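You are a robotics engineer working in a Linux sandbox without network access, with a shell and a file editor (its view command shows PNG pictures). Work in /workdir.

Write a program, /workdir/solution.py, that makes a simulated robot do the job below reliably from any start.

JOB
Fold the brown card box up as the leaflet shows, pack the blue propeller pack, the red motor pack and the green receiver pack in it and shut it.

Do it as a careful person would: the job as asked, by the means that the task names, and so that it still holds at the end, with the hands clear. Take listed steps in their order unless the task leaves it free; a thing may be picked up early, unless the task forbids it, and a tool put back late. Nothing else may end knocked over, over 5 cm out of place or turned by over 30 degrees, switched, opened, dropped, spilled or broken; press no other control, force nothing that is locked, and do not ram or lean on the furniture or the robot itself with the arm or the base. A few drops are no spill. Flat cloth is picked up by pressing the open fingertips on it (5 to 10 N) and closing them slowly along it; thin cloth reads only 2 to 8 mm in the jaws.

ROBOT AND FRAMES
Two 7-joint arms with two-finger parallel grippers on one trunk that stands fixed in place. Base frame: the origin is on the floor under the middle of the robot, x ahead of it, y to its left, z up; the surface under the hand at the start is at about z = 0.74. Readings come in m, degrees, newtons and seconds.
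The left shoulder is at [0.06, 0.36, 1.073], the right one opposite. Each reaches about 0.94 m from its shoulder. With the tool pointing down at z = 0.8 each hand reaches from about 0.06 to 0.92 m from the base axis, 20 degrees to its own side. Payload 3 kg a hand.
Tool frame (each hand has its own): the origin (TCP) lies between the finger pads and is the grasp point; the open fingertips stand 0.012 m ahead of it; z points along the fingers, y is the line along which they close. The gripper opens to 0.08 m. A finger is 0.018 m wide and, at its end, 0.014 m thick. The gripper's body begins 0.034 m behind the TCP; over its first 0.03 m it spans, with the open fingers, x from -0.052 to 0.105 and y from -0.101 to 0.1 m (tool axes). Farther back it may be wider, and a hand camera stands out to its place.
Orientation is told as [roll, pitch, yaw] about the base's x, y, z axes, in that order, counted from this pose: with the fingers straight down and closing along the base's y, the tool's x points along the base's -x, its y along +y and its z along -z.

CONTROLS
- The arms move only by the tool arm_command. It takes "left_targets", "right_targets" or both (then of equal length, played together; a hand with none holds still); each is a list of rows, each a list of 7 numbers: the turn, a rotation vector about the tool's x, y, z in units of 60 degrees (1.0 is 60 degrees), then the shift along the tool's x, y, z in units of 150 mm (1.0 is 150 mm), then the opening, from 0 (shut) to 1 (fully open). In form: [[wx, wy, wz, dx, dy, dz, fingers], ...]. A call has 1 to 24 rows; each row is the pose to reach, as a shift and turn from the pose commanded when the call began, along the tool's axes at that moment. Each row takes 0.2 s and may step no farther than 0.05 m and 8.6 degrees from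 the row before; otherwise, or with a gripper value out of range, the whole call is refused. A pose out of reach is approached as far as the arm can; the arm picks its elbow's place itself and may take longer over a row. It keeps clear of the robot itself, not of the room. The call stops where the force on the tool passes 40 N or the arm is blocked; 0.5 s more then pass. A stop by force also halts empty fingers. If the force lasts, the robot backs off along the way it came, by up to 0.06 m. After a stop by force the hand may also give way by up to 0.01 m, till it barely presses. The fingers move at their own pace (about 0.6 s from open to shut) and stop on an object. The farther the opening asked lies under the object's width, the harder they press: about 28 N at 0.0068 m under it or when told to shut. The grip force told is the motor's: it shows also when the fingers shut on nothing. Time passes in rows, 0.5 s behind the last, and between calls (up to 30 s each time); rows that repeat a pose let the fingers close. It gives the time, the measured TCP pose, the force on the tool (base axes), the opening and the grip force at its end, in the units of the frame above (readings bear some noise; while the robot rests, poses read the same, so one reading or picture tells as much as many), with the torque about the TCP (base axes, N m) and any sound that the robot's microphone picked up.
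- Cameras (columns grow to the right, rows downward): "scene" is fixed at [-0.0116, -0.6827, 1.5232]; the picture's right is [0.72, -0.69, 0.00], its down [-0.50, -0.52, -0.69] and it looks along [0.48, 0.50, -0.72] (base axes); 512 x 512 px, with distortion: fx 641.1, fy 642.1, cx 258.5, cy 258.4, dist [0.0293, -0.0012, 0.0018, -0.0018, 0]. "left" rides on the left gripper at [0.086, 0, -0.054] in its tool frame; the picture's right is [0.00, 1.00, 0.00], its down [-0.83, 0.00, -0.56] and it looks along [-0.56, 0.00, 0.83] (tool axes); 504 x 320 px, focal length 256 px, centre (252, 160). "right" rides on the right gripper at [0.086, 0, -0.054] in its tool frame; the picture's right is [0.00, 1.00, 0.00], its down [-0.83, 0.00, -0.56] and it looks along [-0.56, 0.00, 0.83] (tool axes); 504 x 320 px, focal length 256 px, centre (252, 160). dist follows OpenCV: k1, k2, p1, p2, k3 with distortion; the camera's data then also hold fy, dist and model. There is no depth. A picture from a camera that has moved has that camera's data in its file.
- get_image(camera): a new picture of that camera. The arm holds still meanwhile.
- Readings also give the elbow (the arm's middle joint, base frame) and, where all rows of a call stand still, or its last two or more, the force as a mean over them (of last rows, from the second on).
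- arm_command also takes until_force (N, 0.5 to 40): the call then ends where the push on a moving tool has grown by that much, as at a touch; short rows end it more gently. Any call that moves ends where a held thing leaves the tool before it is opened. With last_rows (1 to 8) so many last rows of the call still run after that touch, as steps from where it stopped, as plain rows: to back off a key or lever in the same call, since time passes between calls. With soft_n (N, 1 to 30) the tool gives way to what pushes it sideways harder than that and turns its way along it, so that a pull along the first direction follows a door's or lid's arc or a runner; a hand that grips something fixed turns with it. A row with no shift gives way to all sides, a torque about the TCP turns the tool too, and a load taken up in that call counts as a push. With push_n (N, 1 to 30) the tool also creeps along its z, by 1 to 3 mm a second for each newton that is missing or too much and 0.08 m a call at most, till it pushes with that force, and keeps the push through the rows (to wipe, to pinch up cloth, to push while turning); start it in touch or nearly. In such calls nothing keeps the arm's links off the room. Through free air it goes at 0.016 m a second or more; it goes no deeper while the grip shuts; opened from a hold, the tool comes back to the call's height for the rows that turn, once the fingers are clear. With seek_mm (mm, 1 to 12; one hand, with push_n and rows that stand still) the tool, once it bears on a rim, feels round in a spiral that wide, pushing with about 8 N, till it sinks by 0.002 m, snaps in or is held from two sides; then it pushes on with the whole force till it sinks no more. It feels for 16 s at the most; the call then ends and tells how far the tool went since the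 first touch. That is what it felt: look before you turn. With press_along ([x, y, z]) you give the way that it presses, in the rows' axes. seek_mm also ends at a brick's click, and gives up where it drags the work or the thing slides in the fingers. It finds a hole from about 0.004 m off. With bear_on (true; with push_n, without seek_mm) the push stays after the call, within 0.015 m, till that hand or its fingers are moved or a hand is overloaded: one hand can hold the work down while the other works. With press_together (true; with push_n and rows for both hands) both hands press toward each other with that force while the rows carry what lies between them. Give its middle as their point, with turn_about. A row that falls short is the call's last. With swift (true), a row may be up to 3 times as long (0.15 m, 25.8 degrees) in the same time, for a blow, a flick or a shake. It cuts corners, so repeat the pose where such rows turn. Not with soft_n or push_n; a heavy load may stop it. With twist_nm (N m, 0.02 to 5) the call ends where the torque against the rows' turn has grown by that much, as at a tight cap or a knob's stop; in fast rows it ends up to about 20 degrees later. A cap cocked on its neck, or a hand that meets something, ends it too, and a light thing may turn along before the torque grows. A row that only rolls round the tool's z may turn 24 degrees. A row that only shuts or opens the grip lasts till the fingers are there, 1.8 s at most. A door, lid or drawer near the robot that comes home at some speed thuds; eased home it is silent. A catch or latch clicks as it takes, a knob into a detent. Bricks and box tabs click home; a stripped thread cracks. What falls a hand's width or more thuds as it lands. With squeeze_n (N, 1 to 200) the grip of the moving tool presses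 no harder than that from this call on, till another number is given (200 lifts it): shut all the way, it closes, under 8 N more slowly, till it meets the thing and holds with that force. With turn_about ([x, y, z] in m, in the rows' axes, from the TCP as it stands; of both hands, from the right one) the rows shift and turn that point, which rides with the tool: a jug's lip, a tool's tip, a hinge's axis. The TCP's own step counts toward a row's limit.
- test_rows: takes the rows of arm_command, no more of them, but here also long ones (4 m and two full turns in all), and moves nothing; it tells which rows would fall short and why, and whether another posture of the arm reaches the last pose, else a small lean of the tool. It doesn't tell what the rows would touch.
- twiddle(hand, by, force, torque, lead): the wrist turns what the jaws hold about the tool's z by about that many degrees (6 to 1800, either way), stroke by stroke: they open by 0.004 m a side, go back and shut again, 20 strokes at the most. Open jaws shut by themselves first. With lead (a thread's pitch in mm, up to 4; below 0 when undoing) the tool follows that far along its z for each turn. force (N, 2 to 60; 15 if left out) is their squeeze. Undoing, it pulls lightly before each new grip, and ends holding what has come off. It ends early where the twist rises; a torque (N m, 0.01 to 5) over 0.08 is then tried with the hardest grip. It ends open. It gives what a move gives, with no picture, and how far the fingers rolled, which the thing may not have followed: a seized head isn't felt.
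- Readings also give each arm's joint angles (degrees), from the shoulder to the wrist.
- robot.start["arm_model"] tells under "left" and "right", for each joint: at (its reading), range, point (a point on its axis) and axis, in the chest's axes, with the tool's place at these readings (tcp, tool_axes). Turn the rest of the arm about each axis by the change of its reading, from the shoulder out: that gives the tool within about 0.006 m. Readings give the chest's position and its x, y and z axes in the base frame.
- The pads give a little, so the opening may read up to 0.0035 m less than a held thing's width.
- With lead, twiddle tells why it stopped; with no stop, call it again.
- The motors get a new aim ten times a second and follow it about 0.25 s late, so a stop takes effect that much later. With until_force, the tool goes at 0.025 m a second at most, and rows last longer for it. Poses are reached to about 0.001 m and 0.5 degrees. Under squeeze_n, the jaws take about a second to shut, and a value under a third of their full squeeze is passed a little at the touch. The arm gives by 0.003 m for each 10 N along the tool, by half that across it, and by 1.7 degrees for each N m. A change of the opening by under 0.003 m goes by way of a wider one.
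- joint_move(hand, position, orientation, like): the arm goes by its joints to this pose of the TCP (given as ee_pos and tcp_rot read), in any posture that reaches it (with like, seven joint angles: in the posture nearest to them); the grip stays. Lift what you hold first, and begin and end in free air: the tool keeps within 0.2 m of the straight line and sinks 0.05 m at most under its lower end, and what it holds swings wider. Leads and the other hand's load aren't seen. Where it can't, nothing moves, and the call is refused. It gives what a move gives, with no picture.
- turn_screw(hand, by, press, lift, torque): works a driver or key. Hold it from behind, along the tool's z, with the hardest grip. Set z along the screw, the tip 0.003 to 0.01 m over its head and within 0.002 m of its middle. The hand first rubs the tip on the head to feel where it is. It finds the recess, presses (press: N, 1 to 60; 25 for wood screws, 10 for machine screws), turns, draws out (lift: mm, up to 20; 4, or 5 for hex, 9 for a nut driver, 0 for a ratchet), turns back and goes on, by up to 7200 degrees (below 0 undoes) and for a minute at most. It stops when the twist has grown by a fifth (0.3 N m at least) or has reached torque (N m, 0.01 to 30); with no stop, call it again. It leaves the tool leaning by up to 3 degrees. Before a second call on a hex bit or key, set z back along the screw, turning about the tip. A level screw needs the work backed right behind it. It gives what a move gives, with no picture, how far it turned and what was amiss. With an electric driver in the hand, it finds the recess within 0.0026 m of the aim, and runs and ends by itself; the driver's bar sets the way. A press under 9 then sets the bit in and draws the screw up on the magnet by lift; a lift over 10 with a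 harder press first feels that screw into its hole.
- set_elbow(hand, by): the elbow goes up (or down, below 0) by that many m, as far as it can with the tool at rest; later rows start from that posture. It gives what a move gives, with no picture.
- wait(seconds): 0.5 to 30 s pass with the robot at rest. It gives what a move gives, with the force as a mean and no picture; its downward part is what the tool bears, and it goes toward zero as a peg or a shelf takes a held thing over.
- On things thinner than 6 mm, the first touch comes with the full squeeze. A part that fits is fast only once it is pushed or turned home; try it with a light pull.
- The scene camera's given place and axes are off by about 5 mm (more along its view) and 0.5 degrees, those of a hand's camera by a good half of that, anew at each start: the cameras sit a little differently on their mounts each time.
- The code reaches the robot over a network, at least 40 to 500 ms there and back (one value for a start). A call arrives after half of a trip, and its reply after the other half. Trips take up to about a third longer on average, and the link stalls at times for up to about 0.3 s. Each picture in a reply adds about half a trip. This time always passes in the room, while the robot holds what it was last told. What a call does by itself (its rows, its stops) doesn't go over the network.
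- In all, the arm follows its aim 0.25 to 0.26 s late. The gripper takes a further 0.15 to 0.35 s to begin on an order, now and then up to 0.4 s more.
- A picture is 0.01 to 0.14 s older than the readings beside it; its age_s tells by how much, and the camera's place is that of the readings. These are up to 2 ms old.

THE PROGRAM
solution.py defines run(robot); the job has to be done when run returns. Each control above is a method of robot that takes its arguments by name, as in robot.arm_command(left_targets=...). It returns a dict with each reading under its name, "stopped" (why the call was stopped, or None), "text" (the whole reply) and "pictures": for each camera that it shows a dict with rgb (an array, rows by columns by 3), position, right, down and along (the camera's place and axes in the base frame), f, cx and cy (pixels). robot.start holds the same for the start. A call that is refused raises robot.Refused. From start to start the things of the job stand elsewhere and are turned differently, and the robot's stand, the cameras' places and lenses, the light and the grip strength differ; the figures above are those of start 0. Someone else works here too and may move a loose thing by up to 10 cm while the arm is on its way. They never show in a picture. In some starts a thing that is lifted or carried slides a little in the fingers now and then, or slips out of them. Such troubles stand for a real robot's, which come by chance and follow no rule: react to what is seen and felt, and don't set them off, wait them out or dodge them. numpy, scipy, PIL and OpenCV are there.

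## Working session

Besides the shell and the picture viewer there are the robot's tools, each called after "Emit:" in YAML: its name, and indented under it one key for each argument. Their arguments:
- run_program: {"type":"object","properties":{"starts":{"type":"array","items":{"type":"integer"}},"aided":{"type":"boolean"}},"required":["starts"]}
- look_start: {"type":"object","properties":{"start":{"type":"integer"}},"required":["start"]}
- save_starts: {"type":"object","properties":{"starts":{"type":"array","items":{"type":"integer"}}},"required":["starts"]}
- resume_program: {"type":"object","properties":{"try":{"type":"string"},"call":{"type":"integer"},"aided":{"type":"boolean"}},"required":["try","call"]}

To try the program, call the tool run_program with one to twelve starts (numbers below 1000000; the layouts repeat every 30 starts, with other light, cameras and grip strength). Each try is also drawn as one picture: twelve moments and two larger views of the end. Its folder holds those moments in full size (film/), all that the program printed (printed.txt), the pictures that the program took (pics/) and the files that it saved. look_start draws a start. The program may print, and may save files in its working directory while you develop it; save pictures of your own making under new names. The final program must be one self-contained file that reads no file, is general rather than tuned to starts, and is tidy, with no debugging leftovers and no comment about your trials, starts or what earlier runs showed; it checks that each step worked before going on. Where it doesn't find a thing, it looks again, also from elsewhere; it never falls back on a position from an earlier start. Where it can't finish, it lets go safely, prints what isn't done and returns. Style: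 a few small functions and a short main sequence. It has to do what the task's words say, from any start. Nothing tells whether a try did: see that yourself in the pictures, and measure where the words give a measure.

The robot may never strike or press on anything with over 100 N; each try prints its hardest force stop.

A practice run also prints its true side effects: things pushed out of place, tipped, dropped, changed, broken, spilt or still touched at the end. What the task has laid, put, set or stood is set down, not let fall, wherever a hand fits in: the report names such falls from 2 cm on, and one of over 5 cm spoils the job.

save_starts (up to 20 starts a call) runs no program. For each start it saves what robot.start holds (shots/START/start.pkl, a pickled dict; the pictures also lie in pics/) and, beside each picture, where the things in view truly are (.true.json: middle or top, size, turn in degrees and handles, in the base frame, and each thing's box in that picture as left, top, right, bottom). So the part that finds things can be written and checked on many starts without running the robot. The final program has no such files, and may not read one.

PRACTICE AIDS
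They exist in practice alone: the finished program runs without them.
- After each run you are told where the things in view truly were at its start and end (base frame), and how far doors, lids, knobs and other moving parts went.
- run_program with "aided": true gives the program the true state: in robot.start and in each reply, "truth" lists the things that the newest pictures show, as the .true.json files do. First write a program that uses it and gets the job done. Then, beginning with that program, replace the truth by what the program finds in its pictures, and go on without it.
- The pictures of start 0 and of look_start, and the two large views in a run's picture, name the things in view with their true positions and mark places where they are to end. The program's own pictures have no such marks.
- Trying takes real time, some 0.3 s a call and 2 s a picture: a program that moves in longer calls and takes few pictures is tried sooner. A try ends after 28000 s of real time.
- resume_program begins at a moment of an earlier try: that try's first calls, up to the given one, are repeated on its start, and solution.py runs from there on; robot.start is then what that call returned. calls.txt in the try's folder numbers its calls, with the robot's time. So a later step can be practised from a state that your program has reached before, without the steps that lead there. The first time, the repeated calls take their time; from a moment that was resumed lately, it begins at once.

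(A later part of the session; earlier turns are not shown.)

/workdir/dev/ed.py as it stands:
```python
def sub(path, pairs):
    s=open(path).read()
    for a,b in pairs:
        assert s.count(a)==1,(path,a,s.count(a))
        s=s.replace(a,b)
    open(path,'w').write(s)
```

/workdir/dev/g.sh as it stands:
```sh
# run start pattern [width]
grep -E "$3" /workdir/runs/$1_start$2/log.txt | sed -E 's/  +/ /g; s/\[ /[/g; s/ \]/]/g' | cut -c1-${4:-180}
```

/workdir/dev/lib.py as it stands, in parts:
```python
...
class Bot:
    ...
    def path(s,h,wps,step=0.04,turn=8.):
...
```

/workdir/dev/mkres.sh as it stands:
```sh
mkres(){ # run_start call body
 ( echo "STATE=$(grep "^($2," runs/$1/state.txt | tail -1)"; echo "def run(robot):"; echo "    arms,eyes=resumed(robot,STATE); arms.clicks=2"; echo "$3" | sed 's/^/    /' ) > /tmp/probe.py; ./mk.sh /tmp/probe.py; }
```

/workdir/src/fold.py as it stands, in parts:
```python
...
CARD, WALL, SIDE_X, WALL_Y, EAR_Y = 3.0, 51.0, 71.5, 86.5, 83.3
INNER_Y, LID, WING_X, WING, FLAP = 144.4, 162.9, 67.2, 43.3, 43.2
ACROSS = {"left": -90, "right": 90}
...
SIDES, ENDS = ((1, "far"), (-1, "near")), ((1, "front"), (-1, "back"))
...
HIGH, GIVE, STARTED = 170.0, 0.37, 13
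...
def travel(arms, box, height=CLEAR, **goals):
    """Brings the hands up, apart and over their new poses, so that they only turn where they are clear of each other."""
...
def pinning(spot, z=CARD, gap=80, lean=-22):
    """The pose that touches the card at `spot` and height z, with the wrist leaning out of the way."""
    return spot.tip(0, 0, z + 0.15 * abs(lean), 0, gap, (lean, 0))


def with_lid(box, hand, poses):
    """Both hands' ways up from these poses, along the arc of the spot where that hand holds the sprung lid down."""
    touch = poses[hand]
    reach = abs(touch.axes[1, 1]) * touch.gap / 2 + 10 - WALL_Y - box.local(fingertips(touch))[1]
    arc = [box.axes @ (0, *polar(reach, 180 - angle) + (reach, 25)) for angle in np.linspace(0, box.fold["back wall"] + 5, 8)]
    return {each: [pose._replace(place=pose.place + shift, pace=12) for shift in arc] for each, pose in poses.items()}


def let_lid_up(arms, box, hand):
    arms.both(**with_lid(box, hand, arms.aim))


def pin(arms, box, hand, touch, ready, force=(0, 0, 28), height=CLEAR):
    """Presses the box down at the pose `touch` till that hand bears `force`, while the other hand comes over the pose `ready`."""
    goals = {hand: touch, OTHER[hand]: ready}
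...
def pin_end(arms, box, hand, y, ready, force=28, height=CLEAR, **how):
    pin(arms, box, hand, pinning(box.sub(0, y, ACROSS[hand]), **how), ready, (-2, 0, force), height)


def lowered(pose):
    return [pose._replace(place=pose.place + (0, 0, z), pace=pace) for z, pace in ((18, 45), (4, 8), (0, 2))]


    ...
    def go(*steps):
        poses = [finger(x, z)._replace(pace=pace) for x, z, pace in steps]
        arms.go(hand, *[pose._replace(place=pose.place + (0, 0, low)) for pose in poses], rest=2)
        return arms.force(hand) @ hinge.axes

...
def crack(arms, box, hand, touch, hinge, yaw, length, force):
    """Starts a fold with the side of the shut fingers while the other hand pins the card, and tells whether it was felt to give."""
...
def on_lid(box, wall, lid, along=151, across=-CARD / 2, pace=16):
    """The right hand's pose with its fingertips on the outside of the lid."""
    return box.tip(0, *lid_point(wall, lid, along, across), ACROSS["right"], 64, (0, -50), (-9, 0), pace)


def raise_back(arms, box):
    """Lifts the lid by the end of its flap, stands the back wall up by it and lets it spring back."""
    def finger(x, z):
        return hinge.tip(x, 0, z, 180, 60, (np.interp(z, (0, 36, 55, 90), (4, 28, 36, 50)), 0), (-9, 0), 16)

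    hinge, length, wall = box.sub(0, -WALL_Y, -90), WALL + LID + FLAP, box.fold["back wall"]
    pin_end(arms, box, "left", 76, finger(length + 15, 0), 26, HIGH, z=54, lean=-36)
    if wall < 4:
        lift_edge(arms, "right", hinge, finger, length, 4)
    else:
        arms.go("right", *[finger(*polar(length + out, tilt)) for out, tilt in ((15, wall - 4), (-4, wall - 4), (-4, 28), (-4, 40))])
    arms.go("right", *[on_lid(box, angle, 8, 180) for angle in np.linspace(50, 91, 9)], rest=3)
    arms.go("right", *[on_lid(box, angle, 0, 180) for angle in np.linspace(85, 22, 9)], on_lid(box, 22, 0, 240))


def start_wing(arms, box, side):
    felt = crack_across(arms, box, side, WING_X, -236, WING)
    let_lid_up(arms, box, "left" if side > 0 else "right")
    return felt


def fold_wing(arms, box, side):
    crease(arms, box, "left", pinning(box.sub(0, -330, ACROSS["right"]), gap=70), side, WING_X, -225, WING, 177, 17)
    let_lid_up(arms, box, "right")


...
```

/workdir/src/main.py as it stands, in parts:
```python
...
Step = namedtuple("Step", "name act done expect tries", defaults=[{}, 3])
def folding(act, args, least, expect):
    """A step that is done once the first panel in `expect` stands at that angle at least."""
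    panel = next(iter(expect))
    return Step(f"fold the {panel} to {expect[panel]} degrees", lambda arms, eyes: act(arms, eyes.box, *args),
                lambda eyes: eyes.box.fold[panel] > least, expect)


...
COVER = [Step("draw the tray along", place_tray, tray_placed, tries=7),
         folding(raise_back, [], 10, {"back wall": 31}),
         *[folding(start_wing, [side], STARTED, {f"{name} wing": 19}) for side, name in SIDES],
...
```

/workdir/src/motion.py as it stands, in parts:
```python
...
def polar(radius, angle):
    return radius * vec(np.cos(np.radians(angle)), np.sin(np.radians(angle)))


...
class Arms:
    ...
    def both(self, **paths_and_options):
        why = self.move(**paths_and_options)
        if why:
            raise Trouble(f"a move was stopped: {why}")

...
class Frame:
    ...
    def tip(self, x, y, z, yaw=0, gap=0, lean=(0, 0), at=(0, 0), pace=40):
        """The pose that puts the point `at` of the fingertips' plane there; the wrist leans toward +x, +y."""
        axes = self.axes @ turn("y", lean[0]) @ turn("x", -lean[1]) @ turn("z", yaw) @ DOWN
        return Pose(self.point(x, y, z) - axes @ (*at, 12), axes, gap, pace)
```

```bash
cd /workdir; cat > dev/c.sh <<'EOF'
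bash /workdir/dev/g.sh $1 $2 "${3:-.}" 400 | sed -E 's/ (fs|FW|ns|wt|iw|nbe|fbe)=-?[0-9]+//g; s/; the commanded.*//; s/\(the readings.*//; s/ B\[.*//; s/\[.stopped in row/stop/' | cut -c1-${4:-150}
EOF
bash dev/c.sh 126 293 | grep -v "pin:2[45][0-9] .*xx"; tail -5 runs/126_start293/printed.txt
```

```text
[1] travel:215 L[1. 75.6 169.7] g80.1/0 F[1 0 -1] R[-0.3 -367.5 169.8] g60.0/0 F[0 0 1] b[-1 0 -1]0 
[2] pin:245 L[1.6 75.4 59.4] g80.1/0 F[-3 0 21] b[-1 0 -1]0 
[3] pin:249 L[1.6 75.3 59.3] g80.1/0 F[-4 -1 26] b[-1 0 0]0 
[4] lift_edge:298 lF[-3 -1 26] R[-0. -358.1 1.1] g60.0/0 F[0 0 0] b[-1 0 0]0 
[5] lift_edge:303 lF[-3 -1 26] R[-0. -358.1 1.1] g60.0/0 F[0 0 0] b[-1 0 0]0 
[6] lift_edge:303 lF[-3 -1 26] R[-0.1 -357.6 0.8] g60.0/0 F[0 -2 3] b[-1 0 0]0 
[7] lift_edge:303 lF[-3 -1 26] R[0.2 -355.3 1.1] g60.0/0 F[0 0 -1] b[0 0 0]0 
[8] lift_edge:303 lF[-3 -1 26] R[0.1 -354.8 0.9] g60.0/0 F[0 -3 4] b[0 0 0]0 
[9] lift_edge:303 lF[-3 -1 25] R[-0.2 -353.3 0.8] g60.0/0 F[0 -3 4] b[0 0 0]0 
[10] lift_edge:303 lF[-3 0 26] R[-0.2 -352.3 1.1] g60.0/0 F[0 -4 0] b[0 0 0]0 
[11] lift_edge:303 lF[-3 0 26] R[-0.3 -352.1 0.9] g60.0/0 F[0 -9 3] b[0 0 0]0 
[12] lift_edge:305 lF[-2 0 25] R[-0.8 -255. 192.9] g60.0/0 F[0 0 0] b[0 1 0]0 
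[13] raise_back:478 lF[-2 0 25] R[-0.6 -63.8 224.2] g64.0/0 F[0 0 0] b[0 1 0]0 
[14] raise_back:479 lF[0 0 22] R[0. -362.5 102.6] g64.0/0 F[1 0 -1] b[0 1 0]0 
[15] travel:215 L[23.1 99.5 215.4] g80.1/0 F[-1 0 0] R[21.8 -189.2 215.] g79.9/0 F[0 -1 0] b[0 1 0]0 
SEE[17] box True 0.98 [366.8 15.3 -0.1] err [0.2 0.4 -0.3] wt85/92 iw95/88 bw0/-0
[18] travel:215 L[-0.7 76.8 170.] g80.1/0 F[0 0 0] R[0.4 -366.8 170.8] g59.8/0 F[0 0 0] b[0 0 0]0 
[19] pin:245 L[-0.7 75.5 58.8] g80.1/0 F[-4 1 21] b[0 0 0]0 
[20] pin:249 L[-0.6 75.2 58.7] g80.1/0 F[-2 0 26] b[0 0 0]0 
[21] lift_edge:298 lF[-1 0 27] R[-0.1 -358.8 1.5] g59.8/0 F[0 0 0] b[0 0 0]0 
[22] lift_edge:303 R[0.3 -358.3 0.9] g59.8/0 F[1 0 0] b[0 0 0]0 stop 2 (right hand): the force on the tool passed its limit at 40 N 
[23] lift_edge:303 b[0 0 0]0 
[24] lift_edge:303 L[-0.4 75.4 58.8] g80.1/0 F[-6 -1 24] R[0.1 -358.3 0.9] g60.1/0 F[0 1 1] b[0 0 0]0 
[25] lift_edge:303 lF[-5 -2 24] R[-0.1 -358. 0.9] g60.1/0 F[0 -2 4] b[0 0 0]0 
[26] lift_edge:303 lF[-5 -1 24] R[-0.7 -356. 1.] g60.1/0 F[0 0 0] b[0 0 0]0 
[27] lift_edge:303 lF[-5 -1 24] R[-0.1 -354.6 1.1] g60.1/0 F[0 0 0] b[0 0 0]0 
[28] lift_edge:303 lF[-5 -1 25] R[-0.2 -354.1 0.9] g60.1/0 F[0 -2 3] b[0 0 0]0 
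[29] lift_edge:303 lF[-4 -1 24] R[-0.7 -353.2 0.9] g60.1/0 F[0 -3 5] b[0 0 0]0 
[30] lift_edge:303 lF[-4 -1 24] R[-0.5 -352.2 1.] g60.1/0 F[0 -7 0] b[0 0 0]0 
[31] lift_edge:305 lF[-4 0 24] R[-0.1 -254.9 192.2] g60.1/0 F[0 0 0] b[0 1 0]0 
[32] raise_back:478 lF[-3 -1 24] R[-0.8 -64.1 223.7] g64.1/0 F[0 0 0] b[1 1 0]0 
[33] raise_back:479 lF[-4 0 26] R[-0.8 -362.7 102.4] g64.1/0 F[-1 0 0] b[1 1 0]0 
[34] travel:215 L[21.6 100. 214.7] g80.1/0 F[-1 0 0] R[22.6 -190.3 214.4] g80.2/0 F[0 0 0] b[0 1 0]0 
SEE[36] box True 0.96 [367.4 17. -0.1] err [0.3 0.5 -0.1] wt85/93 iw95/86 bw0/-0
[37] travel:215 L[0. 76.3 169.4] g80.1/0 F[-1 0 0] R[-1.1 -368. 170.3] g60.1/0 F[0 1 1] b[0 -1 0]0 
[38] pin:245 L[0.5 75.7 58.8] g80.1/0 F[-3 0 21] b[0 -1 0]0 
[39] pin:249 L[0.5 75.4 58.8] g80.1/0 F[-1 0 26] b[0 -1 0]0 
[40] lift_edge:298 lF[-4 0 28] R[-0.7 -358.5 1.8] g60.1/0 F[0 0 0] b[0 -1 0]0 
[41] lift_edge:303 lF[-4 -1 27] R[-0.6 -358.4 1.4] g60.1/0 F[0 1 3] b[1 0 0]0 stop 3 (right hand): the force on the tool passed its limit at 40 N 
[42] lift_edge:303 b[1 0 0]0 
[43] lift_edge:303 L[0.7 75.3 58.8] g80.0/0 F[-3 -1 24] R[0.4 -358.6 0.9] g60.3/0 F[0 -1 4] b[1 0 0]0 
[44] lift_edge:303 lF[-3 -2 24] R[0.4 -358.4 0.8] g60.1/0 F[0 -3 4] b[1 0 0]0 
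[45] lift_edge:303 lF[-4 -2 24] R[-0.3 -355.8 0.8] g60.1/0 F[0 0 0] b[1 0 0]0 
[46] lift_edge:303 lF[-3 -2 24] R[-0.2 -354.4 1.1] g60.1/0 F[0 0 0] b[1 0 0]0 
[47] lift_edge:303 lF[-2 -1 24] R[0. -352.6 0.9] g60.1/0 F[0 0 0] b[1 0 0]0 
[48] lift_edge:303 lF[-3 -1 24] R[0.1 -352.4 0.8] g60.1/0 F[0 -3 3] b[1 0 0]0 
[49] lift_edge:303 lF[-2 -1 24] R[-0.3 -352.2 0.9] g60.1/0 F[0 -5 0] b[1 0 0]0 
[50] lift_edge:305 lF[-2 -1 24] R[0.5 -254.5 192.3] g60.1/0 F[0 1 0] b[1 1 0]0 
[51] raise_back:478 lF[-1 -1 24] R[0.7 -64.7 223.4] g63.7/0 F[0 0 0] b[1 1 0]0 
[52] raise_back:479 lF[1 -1 22] R[0. -362.3 102.] g63.7/0 F[0 0 0] b[1 1 0]0 
[53] travel:215 L[20.8 100. 214.9] g80.1/0 F[0 0 -1] R[21.9 -190.8 214.3] g79.9/0 F[0 0 0] b[0 1 0]0 
SEE[55] box True 0.95 [367.8 18.8 -0.2] err [0.4 0.6 -0.4] wt85/94 iw95/85 bw0/-0
    work(arms,eyes,COVER)
    ~~~~^^^^^^^^^^^^^^^^^
  File "solution.py", line 1231, in work
    raise Trouble(f"could not {step.name}")
<run_path>.Trouble: could not fold the back wall to 31 degrees
```

```bash
cd /workdir; cat > /tmp/e.py <<'EOF'
import sys; sys.path.insert(0,'/workdir/dev')
from ed import sub
s=open('src/fold.py').read()
a=s.index('def raise_back'); b=s.index('def start_wing')
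new='''def start_flap(arms, box):
    """Turns the flap's edge up a little, so that a finger gets under the lid."""
    return crack(arms, box, "right", pinning(box.sub(0, -200, ACROSS["left"]), lean=-10), box.sub(0, -WALL_Y - WALL - LID, -90), 180, FLAP, 14)


def raise_back(arms, box):
    """Lifts the lid by the flap's edge, stands the back wall up by it and lets it spring back."""
    def finger(radius, angle, pace=16):
        x, z = polar(radius, angle)
        return box.tip(0, -WALL_Y - x, z, ACROSS["right"], 64, (0, -np.interp(z, (0, 60), (20, 50))), (-9, 0), pace)

    under = max(2, box.fold["back wall"])
    pin_end(arms, box, "left", 76, finger(272, under), 26, HIGH, z=54, lean=-36)
    arms.go("right", *lowered(finger(272, under)), finger(243, under, 4), *[finger(243, angle, 8) for angle in np.linspace(under, 40, 6)], rest=1)
    arms.go("right", *[on_lid(box, angle, 8, 180) for angle in np.linspace(42, 91, 9)], rest=3)
    arms.go("right", *[on_lid(box, angle, 0, 180) for angle in np.linspace(85, 22, 9)], on_lid(box, 22, 0, 240))


'''
open('src/fold.py','w').write(s[:a]+new+s[b:])
sub('src/main.py',[('''         folding(raise_back''','''         folding(start_flap, [], STARTED, {"flap": 19}),
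         folding(raise_back''')])
EOF
python3 /tmp/e.py; . dev/mkres.sh; mkres 125_start293 153 "work(arms,eyes,COVER)"
```

```text
built
```

Emit:
resume_program:
  try: "125_start293"
  call: 153
  aided: true

```text
start 293: the program ran to its end; ended at 702 s after 145 calls; force stops 0; side effects: none; picture: runs/127_start293/film.png
truly, at the start (base frame, m): brown card box middle [0.401, -0.066, 0.741], turned -174.0 degrees; blue propeller pack middle [0.322, 0.223, 0.749], turned -163.0 degrees; brown card box inside top [0.402, -0.068, 0.743], turned -174.0 degrees; red motor pack middle [0.407, 0.179, 0.75], turned -102.0 degrees; green receiver pack middle [0.475, 0.204, 0.748], turned 76.0 degrees; box leaflet middle [0.649, -0.12, 0.873], turned -90.0 degrees; brown card box left side middle [0.498, -0.055, 0.741], turned to -0.0 degrees (shut 90.0, open 0.0); brown card box left back ear middle [0.51, -0.166, 0.741], turned to 0.0 degrees (shut 90.0, open 0.0); brown card box back wall middle [0.414, -0.178, 0.741], turned to -0.0 degrees (shut 90.0, open 0.0); brown card box left front ear middle [0.485, 0.057, 0.741], turned to -0.0 degrees (shut 90.0, open 0.0); brown card box right side middle [0.305, -0.077, 0.741], turned to -0.0 degrees (shut 90.0, open 0.0); brown card box left lid wing middle [0.513, -0.278, 0.741], turned to 0.0 degrees (shut 90.0, open 0.0); brown card box right back ear middle [0.318, -0.188, 0.741], turned to 0.0 degrees (shut 90.0, open 0.0); brown card box front wall middle [0.389, 0.045, 0.741], turned to -0.0 degrees (shut 90.0, open 0.0); brown card box lid middle [0.426, -0.284, 0.741], turned to 0.0 degrees (shut 90.0, open 0.0); brown card box wall top middle [0.386, 0.074, 0.741], turned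 to -0.0 degrees (shut 90.0, open 0.0)
truly, at the end (base frame, m): brown card box middle [0.366, 0.029, 0.741], turned -180.0 degrees; blue propeller pack middle [0.322, 0.223, 0.749], turned -163.0 degrees; brown card box inside top [0.366, 0.028, 0.743], turned -180.0 degrees; red motor pack middle [0.604, 0.16, 0.75], turned 180.0 degrees; green receiver pack middle [0.475, 0.204, 0.748], turned 76.0 degrees; brown card box lid flap middle [0.368, -0.23, 0.89], turned to 47.5 degrees (shut 90.0, open 0.0); brown card box left lid wing middle [0.435, -0.154, 0.837], turned to 89.1 degrees (shut 90.0, open 0.0); brown card box lid middle [0.368, -0.165, 0.819], turned to 6.3 degrees (shut 90.0, open 0.0); brown card box right lid wing middle [0.299, -0.155, 0.837], turned to 84.2 degrees (shut 90.0, open 0.0); brown card box wall top middle [0.366, 0.113, 0.793], turned to 84.6 degrees (shut 90.0, open 0.0); brown card box left front ear middle [0.409, 0.113, 0.768], turned to 89.6 degrees (shut 90.0, open 0.0); brown card box inner wall middle [0.366, 0.109, 0.768], turned to 94.6 degrees (shut 90.0, open 0.0); brown card box front wall middle [0.366, 0.116, 0.767], turned to 89.5 degrees (shut 90.0, open 0.0); brown card box right front ear middle [0.324, 0.113, 0.766], turned to 89.6 degrees (shut 90.0, open 0.0); brown card box left back ear middle [0.41, -0.054, 0.768], turned to 89.3 degrees (shut 90.0, open 0.0); brown card box left side middle [0.438, 0.03, 0.767], turned to 88.9 degrees (shut 90.0, open 0.0)
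truly, parts that move: brown card box left side turns from 90 (shut) to 0 (open) degrees: -0 at the start, -0 to 89 on the way, 88.9 at the end; brown card box left back ear turns from 90 (shut) to 0 (open) degrees: 0 at the start, 0 to 89.4 on the way, 89.3 at the end; brown card box back wall turns from 90 (shut) to 0 (open) degrees: -0 at the start, -0.1 to 86 on the way, 32 at the end; brown card box left front ear turns from 90 (shut) to 0 (open) degrees: -0 at the start, -0 to 90.7 on the way, 89.6 at the end; brown card box right side turns from 90 (shut) to 0 (open) degrees: -0 at the start, -0 to 91.5 on the way, 91.3 at the end; brown card box left lid wing turns from 90 (shut) to 0 (open) degrees: 0 at the start, 0 to 172 on the way, 89.1 at the end; brown card box right back ear turns from 90 (shut) to 0 (open) degrees: 0 at the start, 0 to 88.8 on the way, 88.7 at the end; brown card box front wall turns from 90 (shut) to 0 (open) degrees: -0 at the start, -0 to 90.5 on the way, 89.5 at the end
```

```bash
cd /workdir; bash dev/c.sh 127 293 | grep -v "pin:249\|lift_edge:303" | head -120
```

```text
[1] travel:215 L[1.7 -114.2 88.6] g80.1/0 F[0 0 1] R[0.2 -357.9 90.1] g0.0/20 F[0 -1 0] b[-1 0 -1]0 
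[2] travel:215 L[-1.3 -200.6 90.5] g80.1/0 F[0 0 0] R[0.3 -357.9 90.1] g0.0/19 F[0 0 0] b[-1 0 -1]0 
[3] pin:245 L[-1. -201.2 4.5] g80.1/0 F[-2 4 14] b[-1 -1 -1]0 
[8] lift_edge:298 lF[-1 5 28] R[0.4 -357.8 2.3] g0.0/19 F[-1 0 0] b[-1 -1 0]0 
[17] lift_edge:305 lF[0 6 29] R[0.7 -337.4 32.3] g0.0/19 F[-1 -6 4] b[-1 0 0]0 f=51 
[18] crack:315 lF[-1 6 29] R[-0. -359.9 9.6] g0.0/20 F[0 -1 0] b[-1 0 0]0 f=20 
[19] travel:215 L[18.2 99.9 164.5] g80.1/0 F[0 0 0] R[20.1 -203.8 163.5] g80.0/0 F[0 1 0] b[-1 0 0]0 
[20] travel:215 L[19.5 99.4 170.8] g80.1/0 F[0 1 0] R[21.1 -189.6 169.5] g80.0/0 F[1 1 -1] b[-1 0 0]0 
SEE[22] box True 0.93 [366. 14.4 -0.1] err [0.2 0.2 -0.1]
[23] travel:215 L[0.4 75.9 169.7] g80.1/0 F[-1 -1 0] R[-0.2 -365.9 169.3] g64.0/0 F[0 0 0] b[0 0 0]0 f=20 
[24] pin:245 L[0.7 76.2 59.5] g80.1/0 F[-4 1 21] b[0 0 0]0 f=20 
[26] raise_back:480 lF[-3 0 26] R[0. -326.3 57.5] g64.0/0 F[0 -1 -1] b[0 0 0]0 f=27 l=6 
[27] raise_back:480 lF[-2 2 28] R[-0.6 -278.8 149.2] g64.0/0 F[0 -1 0] b[0 0 2]0 t1 f=27 l=14 
[28] raise_back:481 lF[-2 0 27] R[-1.4 -64.1 224.2] g64.0/0 F[0 0 0] b[0 0 0]0 f=27 l=20 
[29] raise_back:482 lF[-1 0 28] R[0.2 -363. 102.4] g64.0/0 F[0 1 0] b[0 0 0]0 f=24 l=6 
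[30] travel:215 L[22.4 100.2 216.1] g80.1/0 F[1 0 0] R[22.2 -189.2 214.5] g80.0/0 F[0 0 1] b[0 0 0]0 f=24 l=6 bw=27 
SEE[32] box True 0.91 [366.5 15.5 -0.1] err [0.3 1. -0.2] bw31/27 l0/6
[33] travel:215 L[-35.8 -177.4 189.2] g80.1/0 F[-1 0 -1] R[125.2 -222.6 190.5] g0.0/20 F[0 1 0] b[0 -2 0]0 f=24 l=6 bw=27 
[34] pin:241 L[-35. -209.8 30.5] g80.1/0 F[0 1 0] R[125.1 -255.8 25.6] g0.0/20 F[0 0 0] b[0 -7 28]0 t19 f=23 l=5 bw=23 
[35] pin:245 L[-34.8 -210.4 6.] g79.8/0 F[-2 8 21] b[0 -10 38]0 t24 f=23 l=2 bw=23 
[38] lift_edge:298 lF[-3 2 29] R[125.1 -255.1 2.] g0.0/20 F[0 0 0] b[0 -10 38]0 t24 f=23 l=2 bw=23 
[49] lift_edge:305 lF[-5 2 29] R[102.9 -255.6 32.4] g0.0/20 F[9 1 3] b[1 -11 36]0 t24 f=23 l=2 fw=48 bw=23 
[50] crack:315 lF[-5 2 29] R[127.7 -255.7 10.2] g0.0/20 F[-1 1 0] b[1 -11 36]0 t24 f=23 l=2 fw=20 bw=23 
[51] let_lid_up:232 L[-32.5 -174.6 117.3] g80.1/0 F[0 0 0] R[128.3 -223.3 135.3] g0.0/20 F[1 0 0] b[1 0 0]0 f=23 l=3 fw=20 bw=22 
[52] travel:215 L[21.7 100.1 215.8] g80.1/0 F[0 1 1] R[21.6 -190.6 215.1] g80.0/0 F[0 0 0] b[1 0 0]0 f=23 l=3 fw=20 
[53] unwind:135 L[21.3 100.4 216.1] g80.1/0 F[1 0 1] b[1 0 0]0 f=23 l=3 fw=20 
SEE[55] box True 0.93 [367.1 16.3 -0.1] err [0. 0.7 -0.]
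[56] travel:215 L[-125. -187.3 189.] g0.0/19 F[0 0 0] R[35.1 -232.1 189.5] g80.0/0 F[1 0 0] b[0 0 0]0 f=23 l=3 fw=20 bw=22 
[57] pin:241 L[-125.3 -216.3 25.] g0.0/19 F[1 0 1] R[35.7 -260.4 31.2] g80.0/0 F[0 0 0] b[0 -6 30]0 t20 f=23 l=3 fw=20 bw=22 
[58] pin:245 R[35.5 -261.1 6.1] g80.1/0 F[-8 -3 30] b[0 -8 37]0 t24 f=1 l=1 fw=20 bw=22 
[62] lift_edge:298 L[-125.1 -216.6 2.3] g0.0/20 F[0 0 0] rF[4 0 28] b[0 -8 37]0 t24 l=1 fw=20 bw=22 
[74] lift_edge:305 L[-100.5 -216.1 34.3] g0.0/19 F[-8 1 3] rF[5 -1 27] b[1 -8 36]0 t24 l=1 fw=20 bw=22 nw=52 
[75] crack:315 L[-127.4 -215.9 8.8] g0.0/20 F[0 1 0] rF[5 -1 27] b[1 -8 36]0 t24 l=1 fw=20 bw=22 nw=18 
[76] let_lid_up:232 L[-127.1 -187.2 144.5] g0.0/19 F[1 0 0] R[28.4 -233.1 131.7] g80.0/0 F[0 0 0] b[3 1 0]-2 f=8 l=3 fw=20 bw=22 nw=18 
[77] travel:215 L[21.2 100.4 213.7] g79.5/0 F[0 -1 -1] R[21.7 -189.2 214.5] g80.0/0 F[0 1 -1] b[3 1 0]-2 f=8 l=3 fw=20 nw=18 
SEE[79] box True 0.9 [370.5 16.7 -1.9] err [0.1 0.1 -0.1] f19/8
[80] travel:215 L[88.5 -151.8 189.9] g49.9/0 F[0 1 0] R[0.5 -297.8 189.5] g70.3/0 F[-1 0 1] b[-1 0 0]-0 f=8 l=3 fw=20 bw=22 nw=18 
[81] travel:215 L[90.5 -193.2 190.] g49.9/0 F[0 0 0] R[0.5 -297.3 189.4] g70.3/0 F[0 0 -1] b[-1 0 0]-0 f=8 l=3 fw=20 bw=22 nw=18 
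[82] pin:241 L[91.3 -225.9 27.] g49.9/0 F[-1 -1 0] R[0.5 -329.9 30.6] g70.3/0 F[0 1 0] b[2 -1 30]-0 t20 f=9 l=4 fw=20 bw=22 nw=18 
[83] pin:245 R[0.7 -329.4 5.2] g70.3/0 F[-5 1 29] b[1 0 34]-0 t23 l=1 fw=20 bw=22 nw=18 
[86] crease:336 L[91.6 -224.9 9.4] g49.9/0 F[0 0 0] rF[-2 0 32] b[1 0 34]-0 t23 l=1 fw=20 bw=22 nw=18 
[87] crease:338 L[42. -224.1 35.4] g50.6/2 F[4 1 1] rF[-2 0 32] b[0 0 34]-0 t22 fw=91 bw=22 nw=18 
[88] crease:338 L[11.4 -225.9 9.5] g49.7/0 F[0 2 4] rF[-1 0 31] b[0 0 34]-0 t22 fw=172 bw=22 nw=18 
[89] crease:339 L[54.4 -224.4 71.8] g49.6/0 F[0 0 0] rF[-1 -1 32] b[0 0 34]-0 t22 fw=89 bw=22 nw=18 
[90] let_lid_up:232 L[55. -192.2 221.1] g49.6/0 F[-1 0 -1] R[-1.2 -297.6 146.1] g70.3/0 F[1 1 0] b[1 8 0]-0 f=8 l=3 fw=89 bw=21 nw=18 
[91] travel:215 L[14.4 100.2 214.8] g79.5/0 F[0 -1 0] R[23.6 -189. 214.4] g80.2/0 F[0 1 1] b[1 8 0]-0 f=8 l=3 fw=89 bw=21 nw=18 
[92] travel:215 L[14.5 100.2 214.6] g79.5/0 F[0 0 0] R[23.7 -189.1 214.3] g80.2/0 F[0 0 0] b[1 8 0]-0 f=8 l=3 fw=89 bw=21 nw=18 
SEE[94] box True 0.93 [371.8 24.7 -2.3] err [0.2 0. 0.] f19/8 fw93/89
[95] travel:215 L[-79.3 -150.9 189.] g49.4/0 F[0 0 -1] R[0.1 -296.8 189.2] g69.9/0 F[1 0 0] b[0 0 0]0 f=8 l=3 fw=89 bw=21 nw=18 
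[96] travel:215 L[-89.6 -192.1 189.3] g49.4/0 F[0 0 0] R[0.1 -296.9 189.1] g69.9/0 F[-1 0 0] b[0 0 0]0 f=8 l=3 fw=89 bw=21 nw=18 
[97] pin:241 L[-89.8 -225.2 26.8] g49.4/0 F[1 0 0] R[0.1 -329.1 30.6] g69.9/0 F[0 -1 0] b[0 -1 30]0 t20 f=8 l=4 fw=89 bw=21 nw=18 
[98] pin:245 R[0.2 -330. 6.1] g69.9/0 F[-5 1 29] b[0 -2 34]0 t22 l=1 fw=89 bw=21 nw=18 
[100] crease:336 L[-90.4 -225.1 8.5] g49.4/0 F[0 0 0] rF[1 0 28] b[0 -2 34]0 t22 l=1 fw=89 bw=21 nw=18 
[101] crease:338 L[-41.4 -225. 34.2] g50.4/1 F[-3 3 1] rF[2 -2 22] b[35 -1 30]-6 t20 fw=89 bw=19 nw=76 
[102] crease:338 L[-9.2 -226.9 11.2] g49.2/0 F[1 -2 6] rF[3 -2 22] b[35 -1 30]-6 t20 fw=89 bw=19 nw=164 
[103] crease:339 L[-54. -225.8 71.7] g49.6/0 F[1 -1 0] rF[3 -3 24] b[35 -1 30]-6 t20 fw=89 bw=19 nw=84 
[104] let_lid_up:232 L[-53.7 -193.3 221.8] g49.6/0 F[1 -1 0] R[-1.3 -297.4 147.5] g69.7/0 F[0 0 0] b[38 6 0]-7 f=8 l=3 fw=89 bw=19 nw=84 
[105] travel:215 L[12. 100. 214.6] g79.7/0 F[0 0 1] R[23.4 -189. 214.1] g79.9/0 F[0 0 -1] b[38 6 0]-7 f=8 l=3 fw=89 bw=19 nw=84 
[106] travel:215 L[11.8 100.3 214.7] g79.7/0 F[0 0 0] R[23.3 -188.8 214.1] g79.9/0 F[0 0 0] b[38 6 0]-7 f=8 l=3 fw=89 bw=19 nw=84 
SEE[108] box True 0.89 [409.8 28.9 -9.2] err [-0.1 -0.1 -0.6] f19/8 nw90/84
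[109] come_over:1000 L[-26.7 147.4 75.3] g79.7/0 F[0 0 -1] b[0 0 0]0 f=8 l=3 fw=89 nw=84 
SEE[110] red True [409.8 28.9 -9.2] err [-0.1 -0.2 -0.5] f19/8
[111] pick:1023 L[-26.7 147.5 61.5] g57.5/0 F[0 -1 0] b[0 0 0]0 f=8 l=3 fw=89 nw=84 
[112] pick:1024 L[-26.5 147.6 9.5] g57.5/0 F[0 -1 0] b[0 0 0]0 f=8 l=3 fw=89 nw=84 
[113] grip:142 L[-26.6 147.5 9.4] g43.3/25 F[0 0 0] b[0 0 0]0 f=8 l=3 fw=89 nw=84 
[114] pick:1029 L[-27.1 147.6 34.8] g43.3/25 F[0 0 0] b[0 0 0]0 f=8 l=3 fw=89 nw=84 
[115] set_down:1040 L[171.1 160.2 74.9] g43.3/25 F[0 0 -1] b[0 0 0]0 f=8 l=3 fw=89 bw=19 nw=84 
[116] set_down:1043 L[170.8 160. 9.4] g43.3/25 F[-1 1 0] b[0 0 0]0 f=8 l=3 fw=89 bw=19 nw=84 stop 13 (left hand): the force on the tool changed by as 
[117] set_down:1043 b[0 0 0]0 f=8 l=3 fw=89 bw=19 nw=84 
[118] grip:142 L[170.8 160.1 9.4] g51.2/0 F[0 0 0] b[0 0 0]0 f=8 l=3 fw=89 bw=19 nw=84 
[119] set_down:1045 L[170.6 159.2 75.5] g51.2/0 F[0 0 -1] b[0 0 0]0 f=8 l=3 fw=89 bw=19 nw=84 
SEE[120] red True [409.8 28.9 -9.2] err [-0.3 0. -0.6] f19/8
[121] travel:215 L[-37.7 95. 215.1] g80.1/0 F[0 0 0] R[8.8 -191. 214.7] g79.9/0 F[0 0 0] b[0 0 0]0 f=8 l=3 fw=89 bw=19 nw=84 
SEE[123] box True 0.92 [409.7 29.3 -9.1] err [-0.3 0.3 -0.5] f19/8
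[124] travel:215 L[0.3 82.7 89.7] g36.3/0 F[1 0 0] b[0 0 0]0 f=8 l=3 fw=89 nw=84 
[125] slide:449 L[0.2 83. 29.8] g36.3/0 F[0 0 0] b[0 0 0]0 f=8 fw=89 
[126] grip:142 L[0.1 83.2 29.9] g9.3/15 F[0 0 0] b[0 0 0]0 f=8 fw=89 
[127] slide:452 L[-56.2 75.2 30.1] g9.3/15 F[0 0 0] b[-43 -7 0]9 f=8 fw=89 
[128] grip:142 L[-56.2 75.2 30.1] g35.7/0 F[0 0 0] b[-43 -7 0]9 f=8 fw=89 
[129] travel:215 L[-38.1 95.8 214.5] g80.1/0 F[-1 0 0] R[9.4 -191.2 214.7] g79.9/0 F[0 1 -1] b[-43 -7 0]9 f=8 l=3 fw=89 nw=84 
SEE[131] box True 0.9 [366.4 30.4 -0.3] err [0.3 1.4 -0.3] f19/8
[132] travel:215 L[-0.1 76.1 140.] g80.1/0 F[1 1 0] R[30.3 -341.6 166.] g56.0/0 F[-1 -1 0] b[0 -1 0]0 f=8 l=3 fw=89 nw=84 
[133] pin:245 L[0.4 75.7 59.6] g79.7/0 F[-3 -1 22] b[0 -1 1]0 f=8 l=3 fw=89 
[135] fold_flap:507 lF[0 0 24] R[29.4 -294.4 96.8] g56.0/0 F[0 0 0] b[0 -1 0]0 f=8 l=3 fw=89 nw=84 
[136] fold_flap:508 lF[-1 0 25] R[30. -221.4 183.3] g6.3/1 F[0 0 0] b[0 -1 1]0 f=10 l=9 fw=89 nw=84 
[137] fold_flap:509 lF[-2 1 25] R[30.2 -52.4 226.2] g6.1/1 F[-1 -1 0] b[0 -1 1]0 t1 f=-6 l=16 fw=89 bw=86 nw=84 
[138] fold_flap:510 lF[-2 0 25] R[29.6 -263.7 120.2] g6.1/1 F[0 -3 2] b[0 -1 0]0 f=92 l=11 fw=89 nw=84 
[139] fold_flap:510 lF[-2 0 25] R[29.5 -263.7 120.] g6.0/1 F[1 -2 2] b[0 -1 0]0 f=92 l=11 fw=89 nw=84 
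[140] fold_flap:511 lF[-2 0 25] R[29.6 -188.6 199.6] g5.4/1 F[0 0 0] b[1 -1 0]0 f=50 l=10 fw=89 nw=84 
[141] fold_flap:512 lF[-1 0 25] R[30. -265.6 133.8] g50.0/0 F[0 0 0] b[1 -1 0]0 f=48 l=6 fw=89 nw=84 
[142] fold_flap:513 lF[-1 0 25] R[29.9 -269.5 197.4] g50.0/0 F[0 0 0] b[1 -1 0]0 f=48 l=6 fw=89 nw=84 
[143] travel:215 L[20.4 100.4 214.6] g79.7/0 F[0 -1 0] R[22.2 -190.3 215.1] g80.0/0 F[0 0 0] b[0 -1 0]0 f=48 l=6 fw=89 bw=32 nw=84 
SEE[145] box True 0.91 [366.5 29.5 0.2] err [0.1 0.1 -0.1] bw37/32 l0/6 f49/48
```

```bash
cd /workdir; cat > /tmp/e.py <<'EOF'
import sys; sys.path.insert(0,'/workdir/dev')
from ed import sub
sub('src/fold.py',[('''def let_lid_up(arms, box, hand):
    arms.both(**with_lid(box, hand, arms.aim))
''','''def let_lid_up(arms, box, hand):
    """Lets the lid rise again under that hand, and eases the tray, which has rocked up meanwhile, back onto the table."""
    arms.both(**with_lid(box, hand, arms.aim))
    travel(arms, box, HIGH + 20, left=box.tip(0, 125, 0), right=box.tip(0, -260, 0))
    arms.go("left", box.tip(0, 125, 100), box.tip(0, 125, 25, pace=12))
'''),('WING_X, -225, WING','WING_X, -240, WING'),
('on_lid(box, angle, 8, 180) for angle in np.linspace(42, 91, 9)','on_lid(box, angle, 21, 180) for angle in np.linspace(32, 90, 10)'),
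('np.linspace(85, 22, 9)','np.linspace(97, 22, 11)')])
sub('src/main.py',[('''         folding(start_flap, [], STARTED, {"flap": 19}),
         folding(raise_back, [], 10, {"back wall": 31}),
         *[folding(start_wing, [side], STARTED, {f"{name} wing": 19}) for side, name in SIDES],
         *[folding(fold_wing, [side], 70, {f"{name} wing": 90}) for side, name in SIDES],
''','''         Step("turn up the flap's edge", lambda arms, eyes: start_flap(arms, eyes.box),
              lambda eyes: eyes.box.fold["flap"] > STARTED or eyes.box.fold["back wall"] > 6, {"flap": 20}),
         folding(raise_back, [], 12, {"back wall": 30, "lid": 6}),
         *[folding(start_wing, [side], STARTED, {f"{name} wing": 19}) for side, name in SIDES],
         *[folding(fold_wing, [side], 70, {f"{name} wing": 90, "flap": 8, "back wall": 24}) for side, name in SIDES],
''')])
EOF
python3 /tmp/e.py; . dev/mkres.sh; mkres 125_start293 153 "work(arms,eyes,COVER); work(arms,eyes,PACKING); work(arms,eyes,SHUTTING)"
```

```text
built
```

Emit:
resume_program:
  try: "125_start293"
  call: 153
  aided: true

```text
start 293: the program ran to its end; ended at 831 s after 204 calls; force stops 0; side effects: none; picture: runs/128_start293/film.png
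truly, at the start (base frame, m): brown card box middle [0.401, -0.066, 0.741], turned -174.0 degrees; blue propeller pack middle [0.322, 0.223, 0.749], turned -163.0 degrees; brown card box inside top [0.402, -0.068, 0.743], turned -174.0 degrees; red motor pack middle [0.407, 0.179, 0.75], turned -102.0 degrees; green receiver pack middle [0.475, 0.204, 0.748], turned 76.0 degrees; box leaflet middle [0.649, -0.12, 0.873], turned -90.0 degrees; brown card box left side middle [0.498, -0.055, 0.741], turned to -0.0 degrees (shut 90.0, open 0.0); brown card box left back ear middle [0.51, -0.166, 0.741], turned to 0.0 degrees (shut 90.0, open 0.0); brown card box back wall middle [0.414, -0.178, 0.741], turned to -0.0 degrees (shut 90.0, open 0.0); brown card box left front ear middle [0.485, 0.057, 0.741], turned to -0.0 degrees (shut 90.0, open 0.0); brown card box right side middle [0.305, -0.077, 0.741], turned to -0.0 degrees (shut 90.0, open 0.0); brown card box left lid wing middle [0.513, -0.278, 0.741], turned to 0.0 degrees (shut 90.0, open 0.0); brown card box right back ear middle [0.318, -0.188, 0.741], turned to 0.0 degrees (shut 90.0, open 0.0); brown card box front wall middle [0.389, 0.045, 0.741], turned to -0.0 degrees (shut 90.0, open 0.0); brown card box lid middle [0.426, -0.284, 0.741], turned to 0.0 degrees (shut 90.0, open 0.0); brown card box wall top middle [0.386, 0.074, 0.741], turned to -0.0 degrees (shut 90.0, open 0.0)
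truly, at the end (base frame, m): brown card box middle [0.374, 0.046, 0.741], turned 177.0 degrees; brown card box wall top middle [0.379, 0.129, 0.793], turned to 87.9 degrees (shut 90.0, open 0.0); brown card box lid flap middle [0.378, 0.121, 0.773], turned to 87.6 degrees (shut 90.0, open 0.0); brown card box front wall middle [0.379, 0.133, 0.767], turned to 89.4 degrees (shut 90.0, open 0.0); brown card box inner wall middle [0.379, 0.126, 0.768], turned to 91.3 degrees (shut 90.0, open 0.0); brown card box lid middle [0.374, 0.039, 0.793], turned to 92.0 degrees (shut 90.0, open 0.0); brown card box left lid wing middle [0.441, 0.039, 0.773], turned to 89.1 degrees (shut 90.0, open 0.0); brown card box back wall middle [0.37, -0.042, 0.767], turned to 87.5 degrees (shut 90.0, open 0.0); brown card box left side middle [0.446, 0.042, 0.767], turned to 89.2 degrees (shut 90.0, open 0.0); brown card box right lid wing middle [0.307, 0.046, 0.773], turned to 88.3 degrees (shut 90.0, open 0.0); brown card box right side middle [0.303, 0.05, 0.767], turned to 89.2 degrees (shut 90.0, open 0.0); box leaflet middle [0.649, -0.12, 0.873], turned -90.0 degrees; bearing carton middle [0.683, 0.088, 1.243], turned -87.0 degrees; skid carton middle [0.683, -0.003, 1.255], turned -92.0 degrees
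truly, parts that move: brown card box left side turns from 90 (shut) to 0 (open) degrees: -0 at the start, -0 to 89.2 on the way, 89.2 at the end; brown card box left back ear turns from 90 (shut) to 0 (open) degrees: 0 at the start, 0 to 90 on the way, 89.5 at the end; brown card box back wall turns from 90 (shut) to 0 (open) degrees: -0 at the start, -0.1 to 90.5 on the way, 87.5 at the end; brown card box left front ear turns from 90 (shut) to 0 (open) degrees: -0 at the start, -0 to 89.9 on the way, 89.6 at the end; brown card box right side turns from 90 (shut) to 0 (open) degrees: -0 at the start, -0 to 89.2 on the way, 89.2 at the end; brown card box left lid wing turns from 90 (shut) to 0 (open) degrees: 0 at the start, 0 to 172 on the way, 89.1 at the end; brown card box right back ear turns from 90 (shut) to 0 (open) degrees: 0 at the start, 0 to 90 on the way, 89.5 at the end; brown card box front wall turns from 90 (shut) to 0 (open) degrees: -0 at the start, -0 to 90.5 on the way, 89.4 at the end
```

```bash
cd /workdir; bash dev/c.sh 128 293 "raise_back|let_lid_up|crease|SEE.*box|swing|tuck|While|stopp|fold_flap|meet" 130
```

```text
SEE[21] box True 0.91 [365.9 14.4 -0.1] err [0.1 0.6 -0.2]
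[25] raise_back:483 lF[-1 2 27] R[-0.1 -326. 57.8] g64.1/0 F[0 0 0] b[0 2 -1]0 f=26 l=6 
[26] raise_back:483 lF[0 3 26] R[-0.7 -278.1 149.4] g64.1/0 F[0 -2 0] b[0 2 -1]0 f=26 l=14 
[27] raise_back:484 lF[-1 2 26] R[-0.9 -29.2 214.4] g64.1/0 F[0 -1 0] b[0 2 -1]0 f=23 l=18 bw=90 
[28] raise_back:485 lF[-1 3 26] R[-0.1 -320.8 84.2] g64.1/0 F[0 1 0] b[0 2 -1]0 f=23 l=4 
[29] raise_back:485 lF[0 2 26] R[0.4 -362.2 102.1] g64.1/0 F[0 0 0] b[0 2 -1]0 f=23 l=4 bw=34 
SEE[32] box True 0.92 [366.4 16.7 -0.1] err [0.3 0.9 -0.1] bw32/34 l5/3
[53] let_lid_up:233 L[-31.8 -171.6 118.1] g80.0/0 F[1 0 1] R[127.6 -221.4 136.9] g0.4/20 F[0 1 0] b[2 0 -1]0 f=22 fw=16 bw=26 
[55] let_lid_up:235 L[0.2 126.3 25.7] g0.0/20 F[0 1 0] b[2 0 -1]0 f=22 fw=16 
SEE[59] box True 0.89 [368. 17.5 -0.3] err [0.1 0.3 -0.2]
[81] let_lid_up:233 L[-127.4 -188.6 138.7] g0.3/20 F[1 0 0] R[29.1 -236.6 125.9] g79.5/0 F[0 -1 0] b[2 0 -1]-2 f=8 fw=16 bw=26 nw=
[83] let_lid_up:235 L[0.8 125.8 24.6] g0.3/20 F[0 1 0] b[2 0 -1]-2 f=8 fw=16 nw=22 
SEE[86] box True 0.82 [370. 18.4 -1.8] err [0.4 0.6 -0.2] f20/8
[94] crease:339 L[89.1 -239.6 9.7] g49.8/0 F[0 0 0] rF[0 0 27] b[0 -1 36]-0 t25 fw=16 bw=25 nw=22 
[95] crease:341 L[41.4 -238.7 36.8] g50.6/2 F[3 1 1] rF[0 -1 28] b[-1 -1 36]-0 t25 fw=92 bw=25 nw=22 
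[96] crease:341 L[10.6 -239.2 9.8] g50.0/1 F[2 1 4] rF[-1 0 28] b[-1 -1 36]-0 t25 fw=172 bw=25 nw=22 
[97] crease:342 L[53.1 -238.9 72.3] g50.1/0 F[0 0 -1] rF[0 0 26] b[-1 -1 36]-0 t25 fw=90 bw=25 nw=22 
[98] let_lid_up:233 L[54.4 -210.2 215.5] g50.1/0 F[-1 0 -1] R[-2. -301.3 139.8] g70.0/0 F[0 0 0] b[0 9 0]-0 f=8 fw=90 bw=25 nw=22 
[101] let_lid_up:235 L[0.6 125.6 24.1] g0.0/20 F[0 1 0] b[0 9 0]-0 f=8 fw=90 nw=22 
SEE[104] box True 0.9 [370. 27.1 -1.9] err [0.4 0.4 -0.3] bw21/25 f8/8 fw90/90
[110] crease:339 L[-91.7 -239.1 10.] g49.8/0 F[0 0 0] rF[0 1 28] b[1 -2 36]-0 t25 fw=90 bw=25 nw=22 
[111] crease:341 L[-42.4 -239.7 36.4] g50.2/2 F[-3 -1 1] rF[0 1 28] b[2 -2 36]-0 t25 fw=90 bw=25 nw=91 
[112] crease:341 L[-10.6 -239.9 10.2] g49.2/0 F[2 0 4] rF[-1 0 28] b[2 -2 36]-0 t25 fw=90 bw=25 nw=171 
[113] crease:342 L[-55.5 -239.2 73.5] g49.6/0 F[0 -1 0] rF[0 0 28] b[2 -2 36]-0 t25 fw=90 bw=25 nw=88 
[114] let_lid_up:233 L[-54. -212.8 209.6] g49.6/0 F[1 -1 0] R[-1.6 -303.6 135.4] g69.7/0 F[0 0 1] b[3 7 0]-1 f=8 fw=90 bw=24 nw=88
[117] let_lid_up:235 L[-0.3 125.2 26.6] g0.0/19 F[0 0 1] b[3 7 0]-1 f=8 fw=90 nw=88 
SEE[121] box True 0.91 [373.3 34.7 -2.7] err [0.6 0.4 -0.3] bw21/24 f8/8 nw88/88
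[125] fold_flap:510 lF[-1 0 24] R[30.5 -296. 94.1] g55.8/0 F[0 1 -1] b[0 -1 -1]-0 f=8 fw=90 nw=88 
[126] fold_flap:511 lF[-1 -1 25] R[29.5 -226.4 179.8] g6.7/0 F[0 0 0] b[0 -1 0]-0 f=9 l=5 fw=90 nw=88 
[127] fold_flap:512 lF[-2 0 25] R[29.3 -52.4 225.4] g5.8/1 F[-1 -1 0] b[0 -1 0]-0 f=-5 l=11 fw=90 bw=90 nw=88 
[128] fold_flap:513 lF[-3 1 25] R[29.5 -263.4 119.8] g5.9/1 F[0 -3 1] b[0 -1 -1]-0 f=93 l=6 fw=90 nw=88 
[129] fold_flap:513 lF[-3 0 25] R[29.5 -263.5 118.7] g5.9/2 F[0 -2 2] b[0 0 -1]-0 f=94 l=6 fw=90 nw=88 
[130] fold_flap:514 lF[-2 0 25] R[28.6 -188.4 199.8] g5.4/0 F[0 -1 0] b[0 0 -1]-0 f=50 l=6 fw=90 nw=88 
[131] fold_flap:515 lF[-2 0 25] R[29.4 -266.2 133.2] g49.9/0 F[0 0 0] b[0 0 -1]-0 f=48 l=3 fw=90 nw=88 
[132] fold_flap:516 lF[0 -1 23] R[29. -269.5 197.3] g49.9/0 F[0 -1 0] b[0 0 -1]-0 f=48 l=3 fw=90 nw=88 
SEE[135] box True 0.96 [373.8 36.2 -2.8] err [0.9 0.9 -0.2] bw33/35 f47/48
[144] set_down:1046 L[21.5 -38.5 12.8] g32.9/25 F[0 0 0] b[-1 -1 -1]-0 f=48 l=3 bw=35 stop 13 (left hand): the force on the tool c
SEE[151] box True 0.9 [373.5 36.3 -2.7] err [0.6 1. -0.1]
[160] set_down:1046 L[32.8 25.5 12.5] g43.4/25 F[0 1 0] b[0 -1 0]-0 f=48 bw=35 stop 12 (left hand): the force on the tool changed 
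SEE[167] box True 0.9 [373.6 36.1 -2.8] err [0.6 0.8 -0.1]
[176] set_down:1046 L[-27.3 25.6 12.4] g32.6/25 F[0 0 0] b[-1 -1 -1]-0 f=48 bw=35 stop 12 (left hand): the force on the tool chang
SEE[185] box True 0.92 [373.8 36.2 -2.8] err [0.8 0.9 -0.2]
[189] swing_lid:528 lF[-4 1 17] R[-0.8 -270.5 89.5] g63.7/0 F[1 0 1] b[-1 -1 -1]-0 f=48 l=3 fw=89 nw=88 
[190] swing_lid:529 lF[-3 1 17] R[0. 10. 157.6] g63.7/0 F[0 -2 0] b[-1 -1 0]-0 f=48 l=43 fw=89 nw=88 
[191] swing_lid:529 lF[-3 1 17] R[-0.2 9.9 157.6] g63.9/0 F[1 -1 0] b[-1 -1 0]-0 f=48 l=43 fw=89 nw=88 
[192] swing_lid:530 L[0.3 169.6 150.1] g34.4/0 F[-1 1 0] b[-1 1 -1]-0 f=48 l=43 fw=89 bw=90 nw=88 
[193] swing_lid:532 R[-0.2 41.4 117.6] g63.8/0 F[-1 0 1] b[-1 6 -1]-0 f=48 l=64 fw=89 nw=88 
SEE[194] box True 0.87 [372.9 41.9 -3.] err [0.4 0. 0.1] bw91 l63/64
[195] tuck_flap:550 L[0.4 63.8 132.1] g34.4/0 F[0 -1 -1] b[0 0 0]0 f=48 l=64 fw=89 nw=88 
[196] tuck_flap:551 R[0.3 -94.3 41.7] g63.8/0 F[0 0 0] b[1 1 0]0 f=62 l=60 fw=89 bw=90 nw=88 
[197] tuck_flap:552 L[0.3 56.1 120.2] g43.8/0 F[-1 1 1] b[1 1 0]0 f=55 l=62 fw=89 bw=90 nw=88 
[198] tuck_flap:553 L[0.9 53.4 106.5] g32.7/2 F[-1 3 2] rF[0 -3 0] b[1 1 0]0 f=102 l=66 fw=89 bw=89 nw=88 
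[199] tuck_flap:554 L[0.6 61.4 75.5] g32.6/1 F[0 3 1] b[1 1 0]0 f=103 l=78 bw=89 nw=88 
[200] tuck_flap:555 L[0.7 66.6 56.8] g31.0/0 F[0 1 1] b[1 4 0]0 f=88 l=92 bw=88 nw=88 
[201] tuck_flap:556 L[0.9 64. 79.] g31.1/0 F[0 0 0] R[0.3 -108.9 41.9] g63.8/0 F[0 0 -1] b[1 4 0]0 f=88 l=92 bw=88 nw=88 
SEE[204] box True 0.93 [373.9 45.6 -3.2] err [-0.5 -0.2 -0.1] bw87/88 l88/92 f87/88
```

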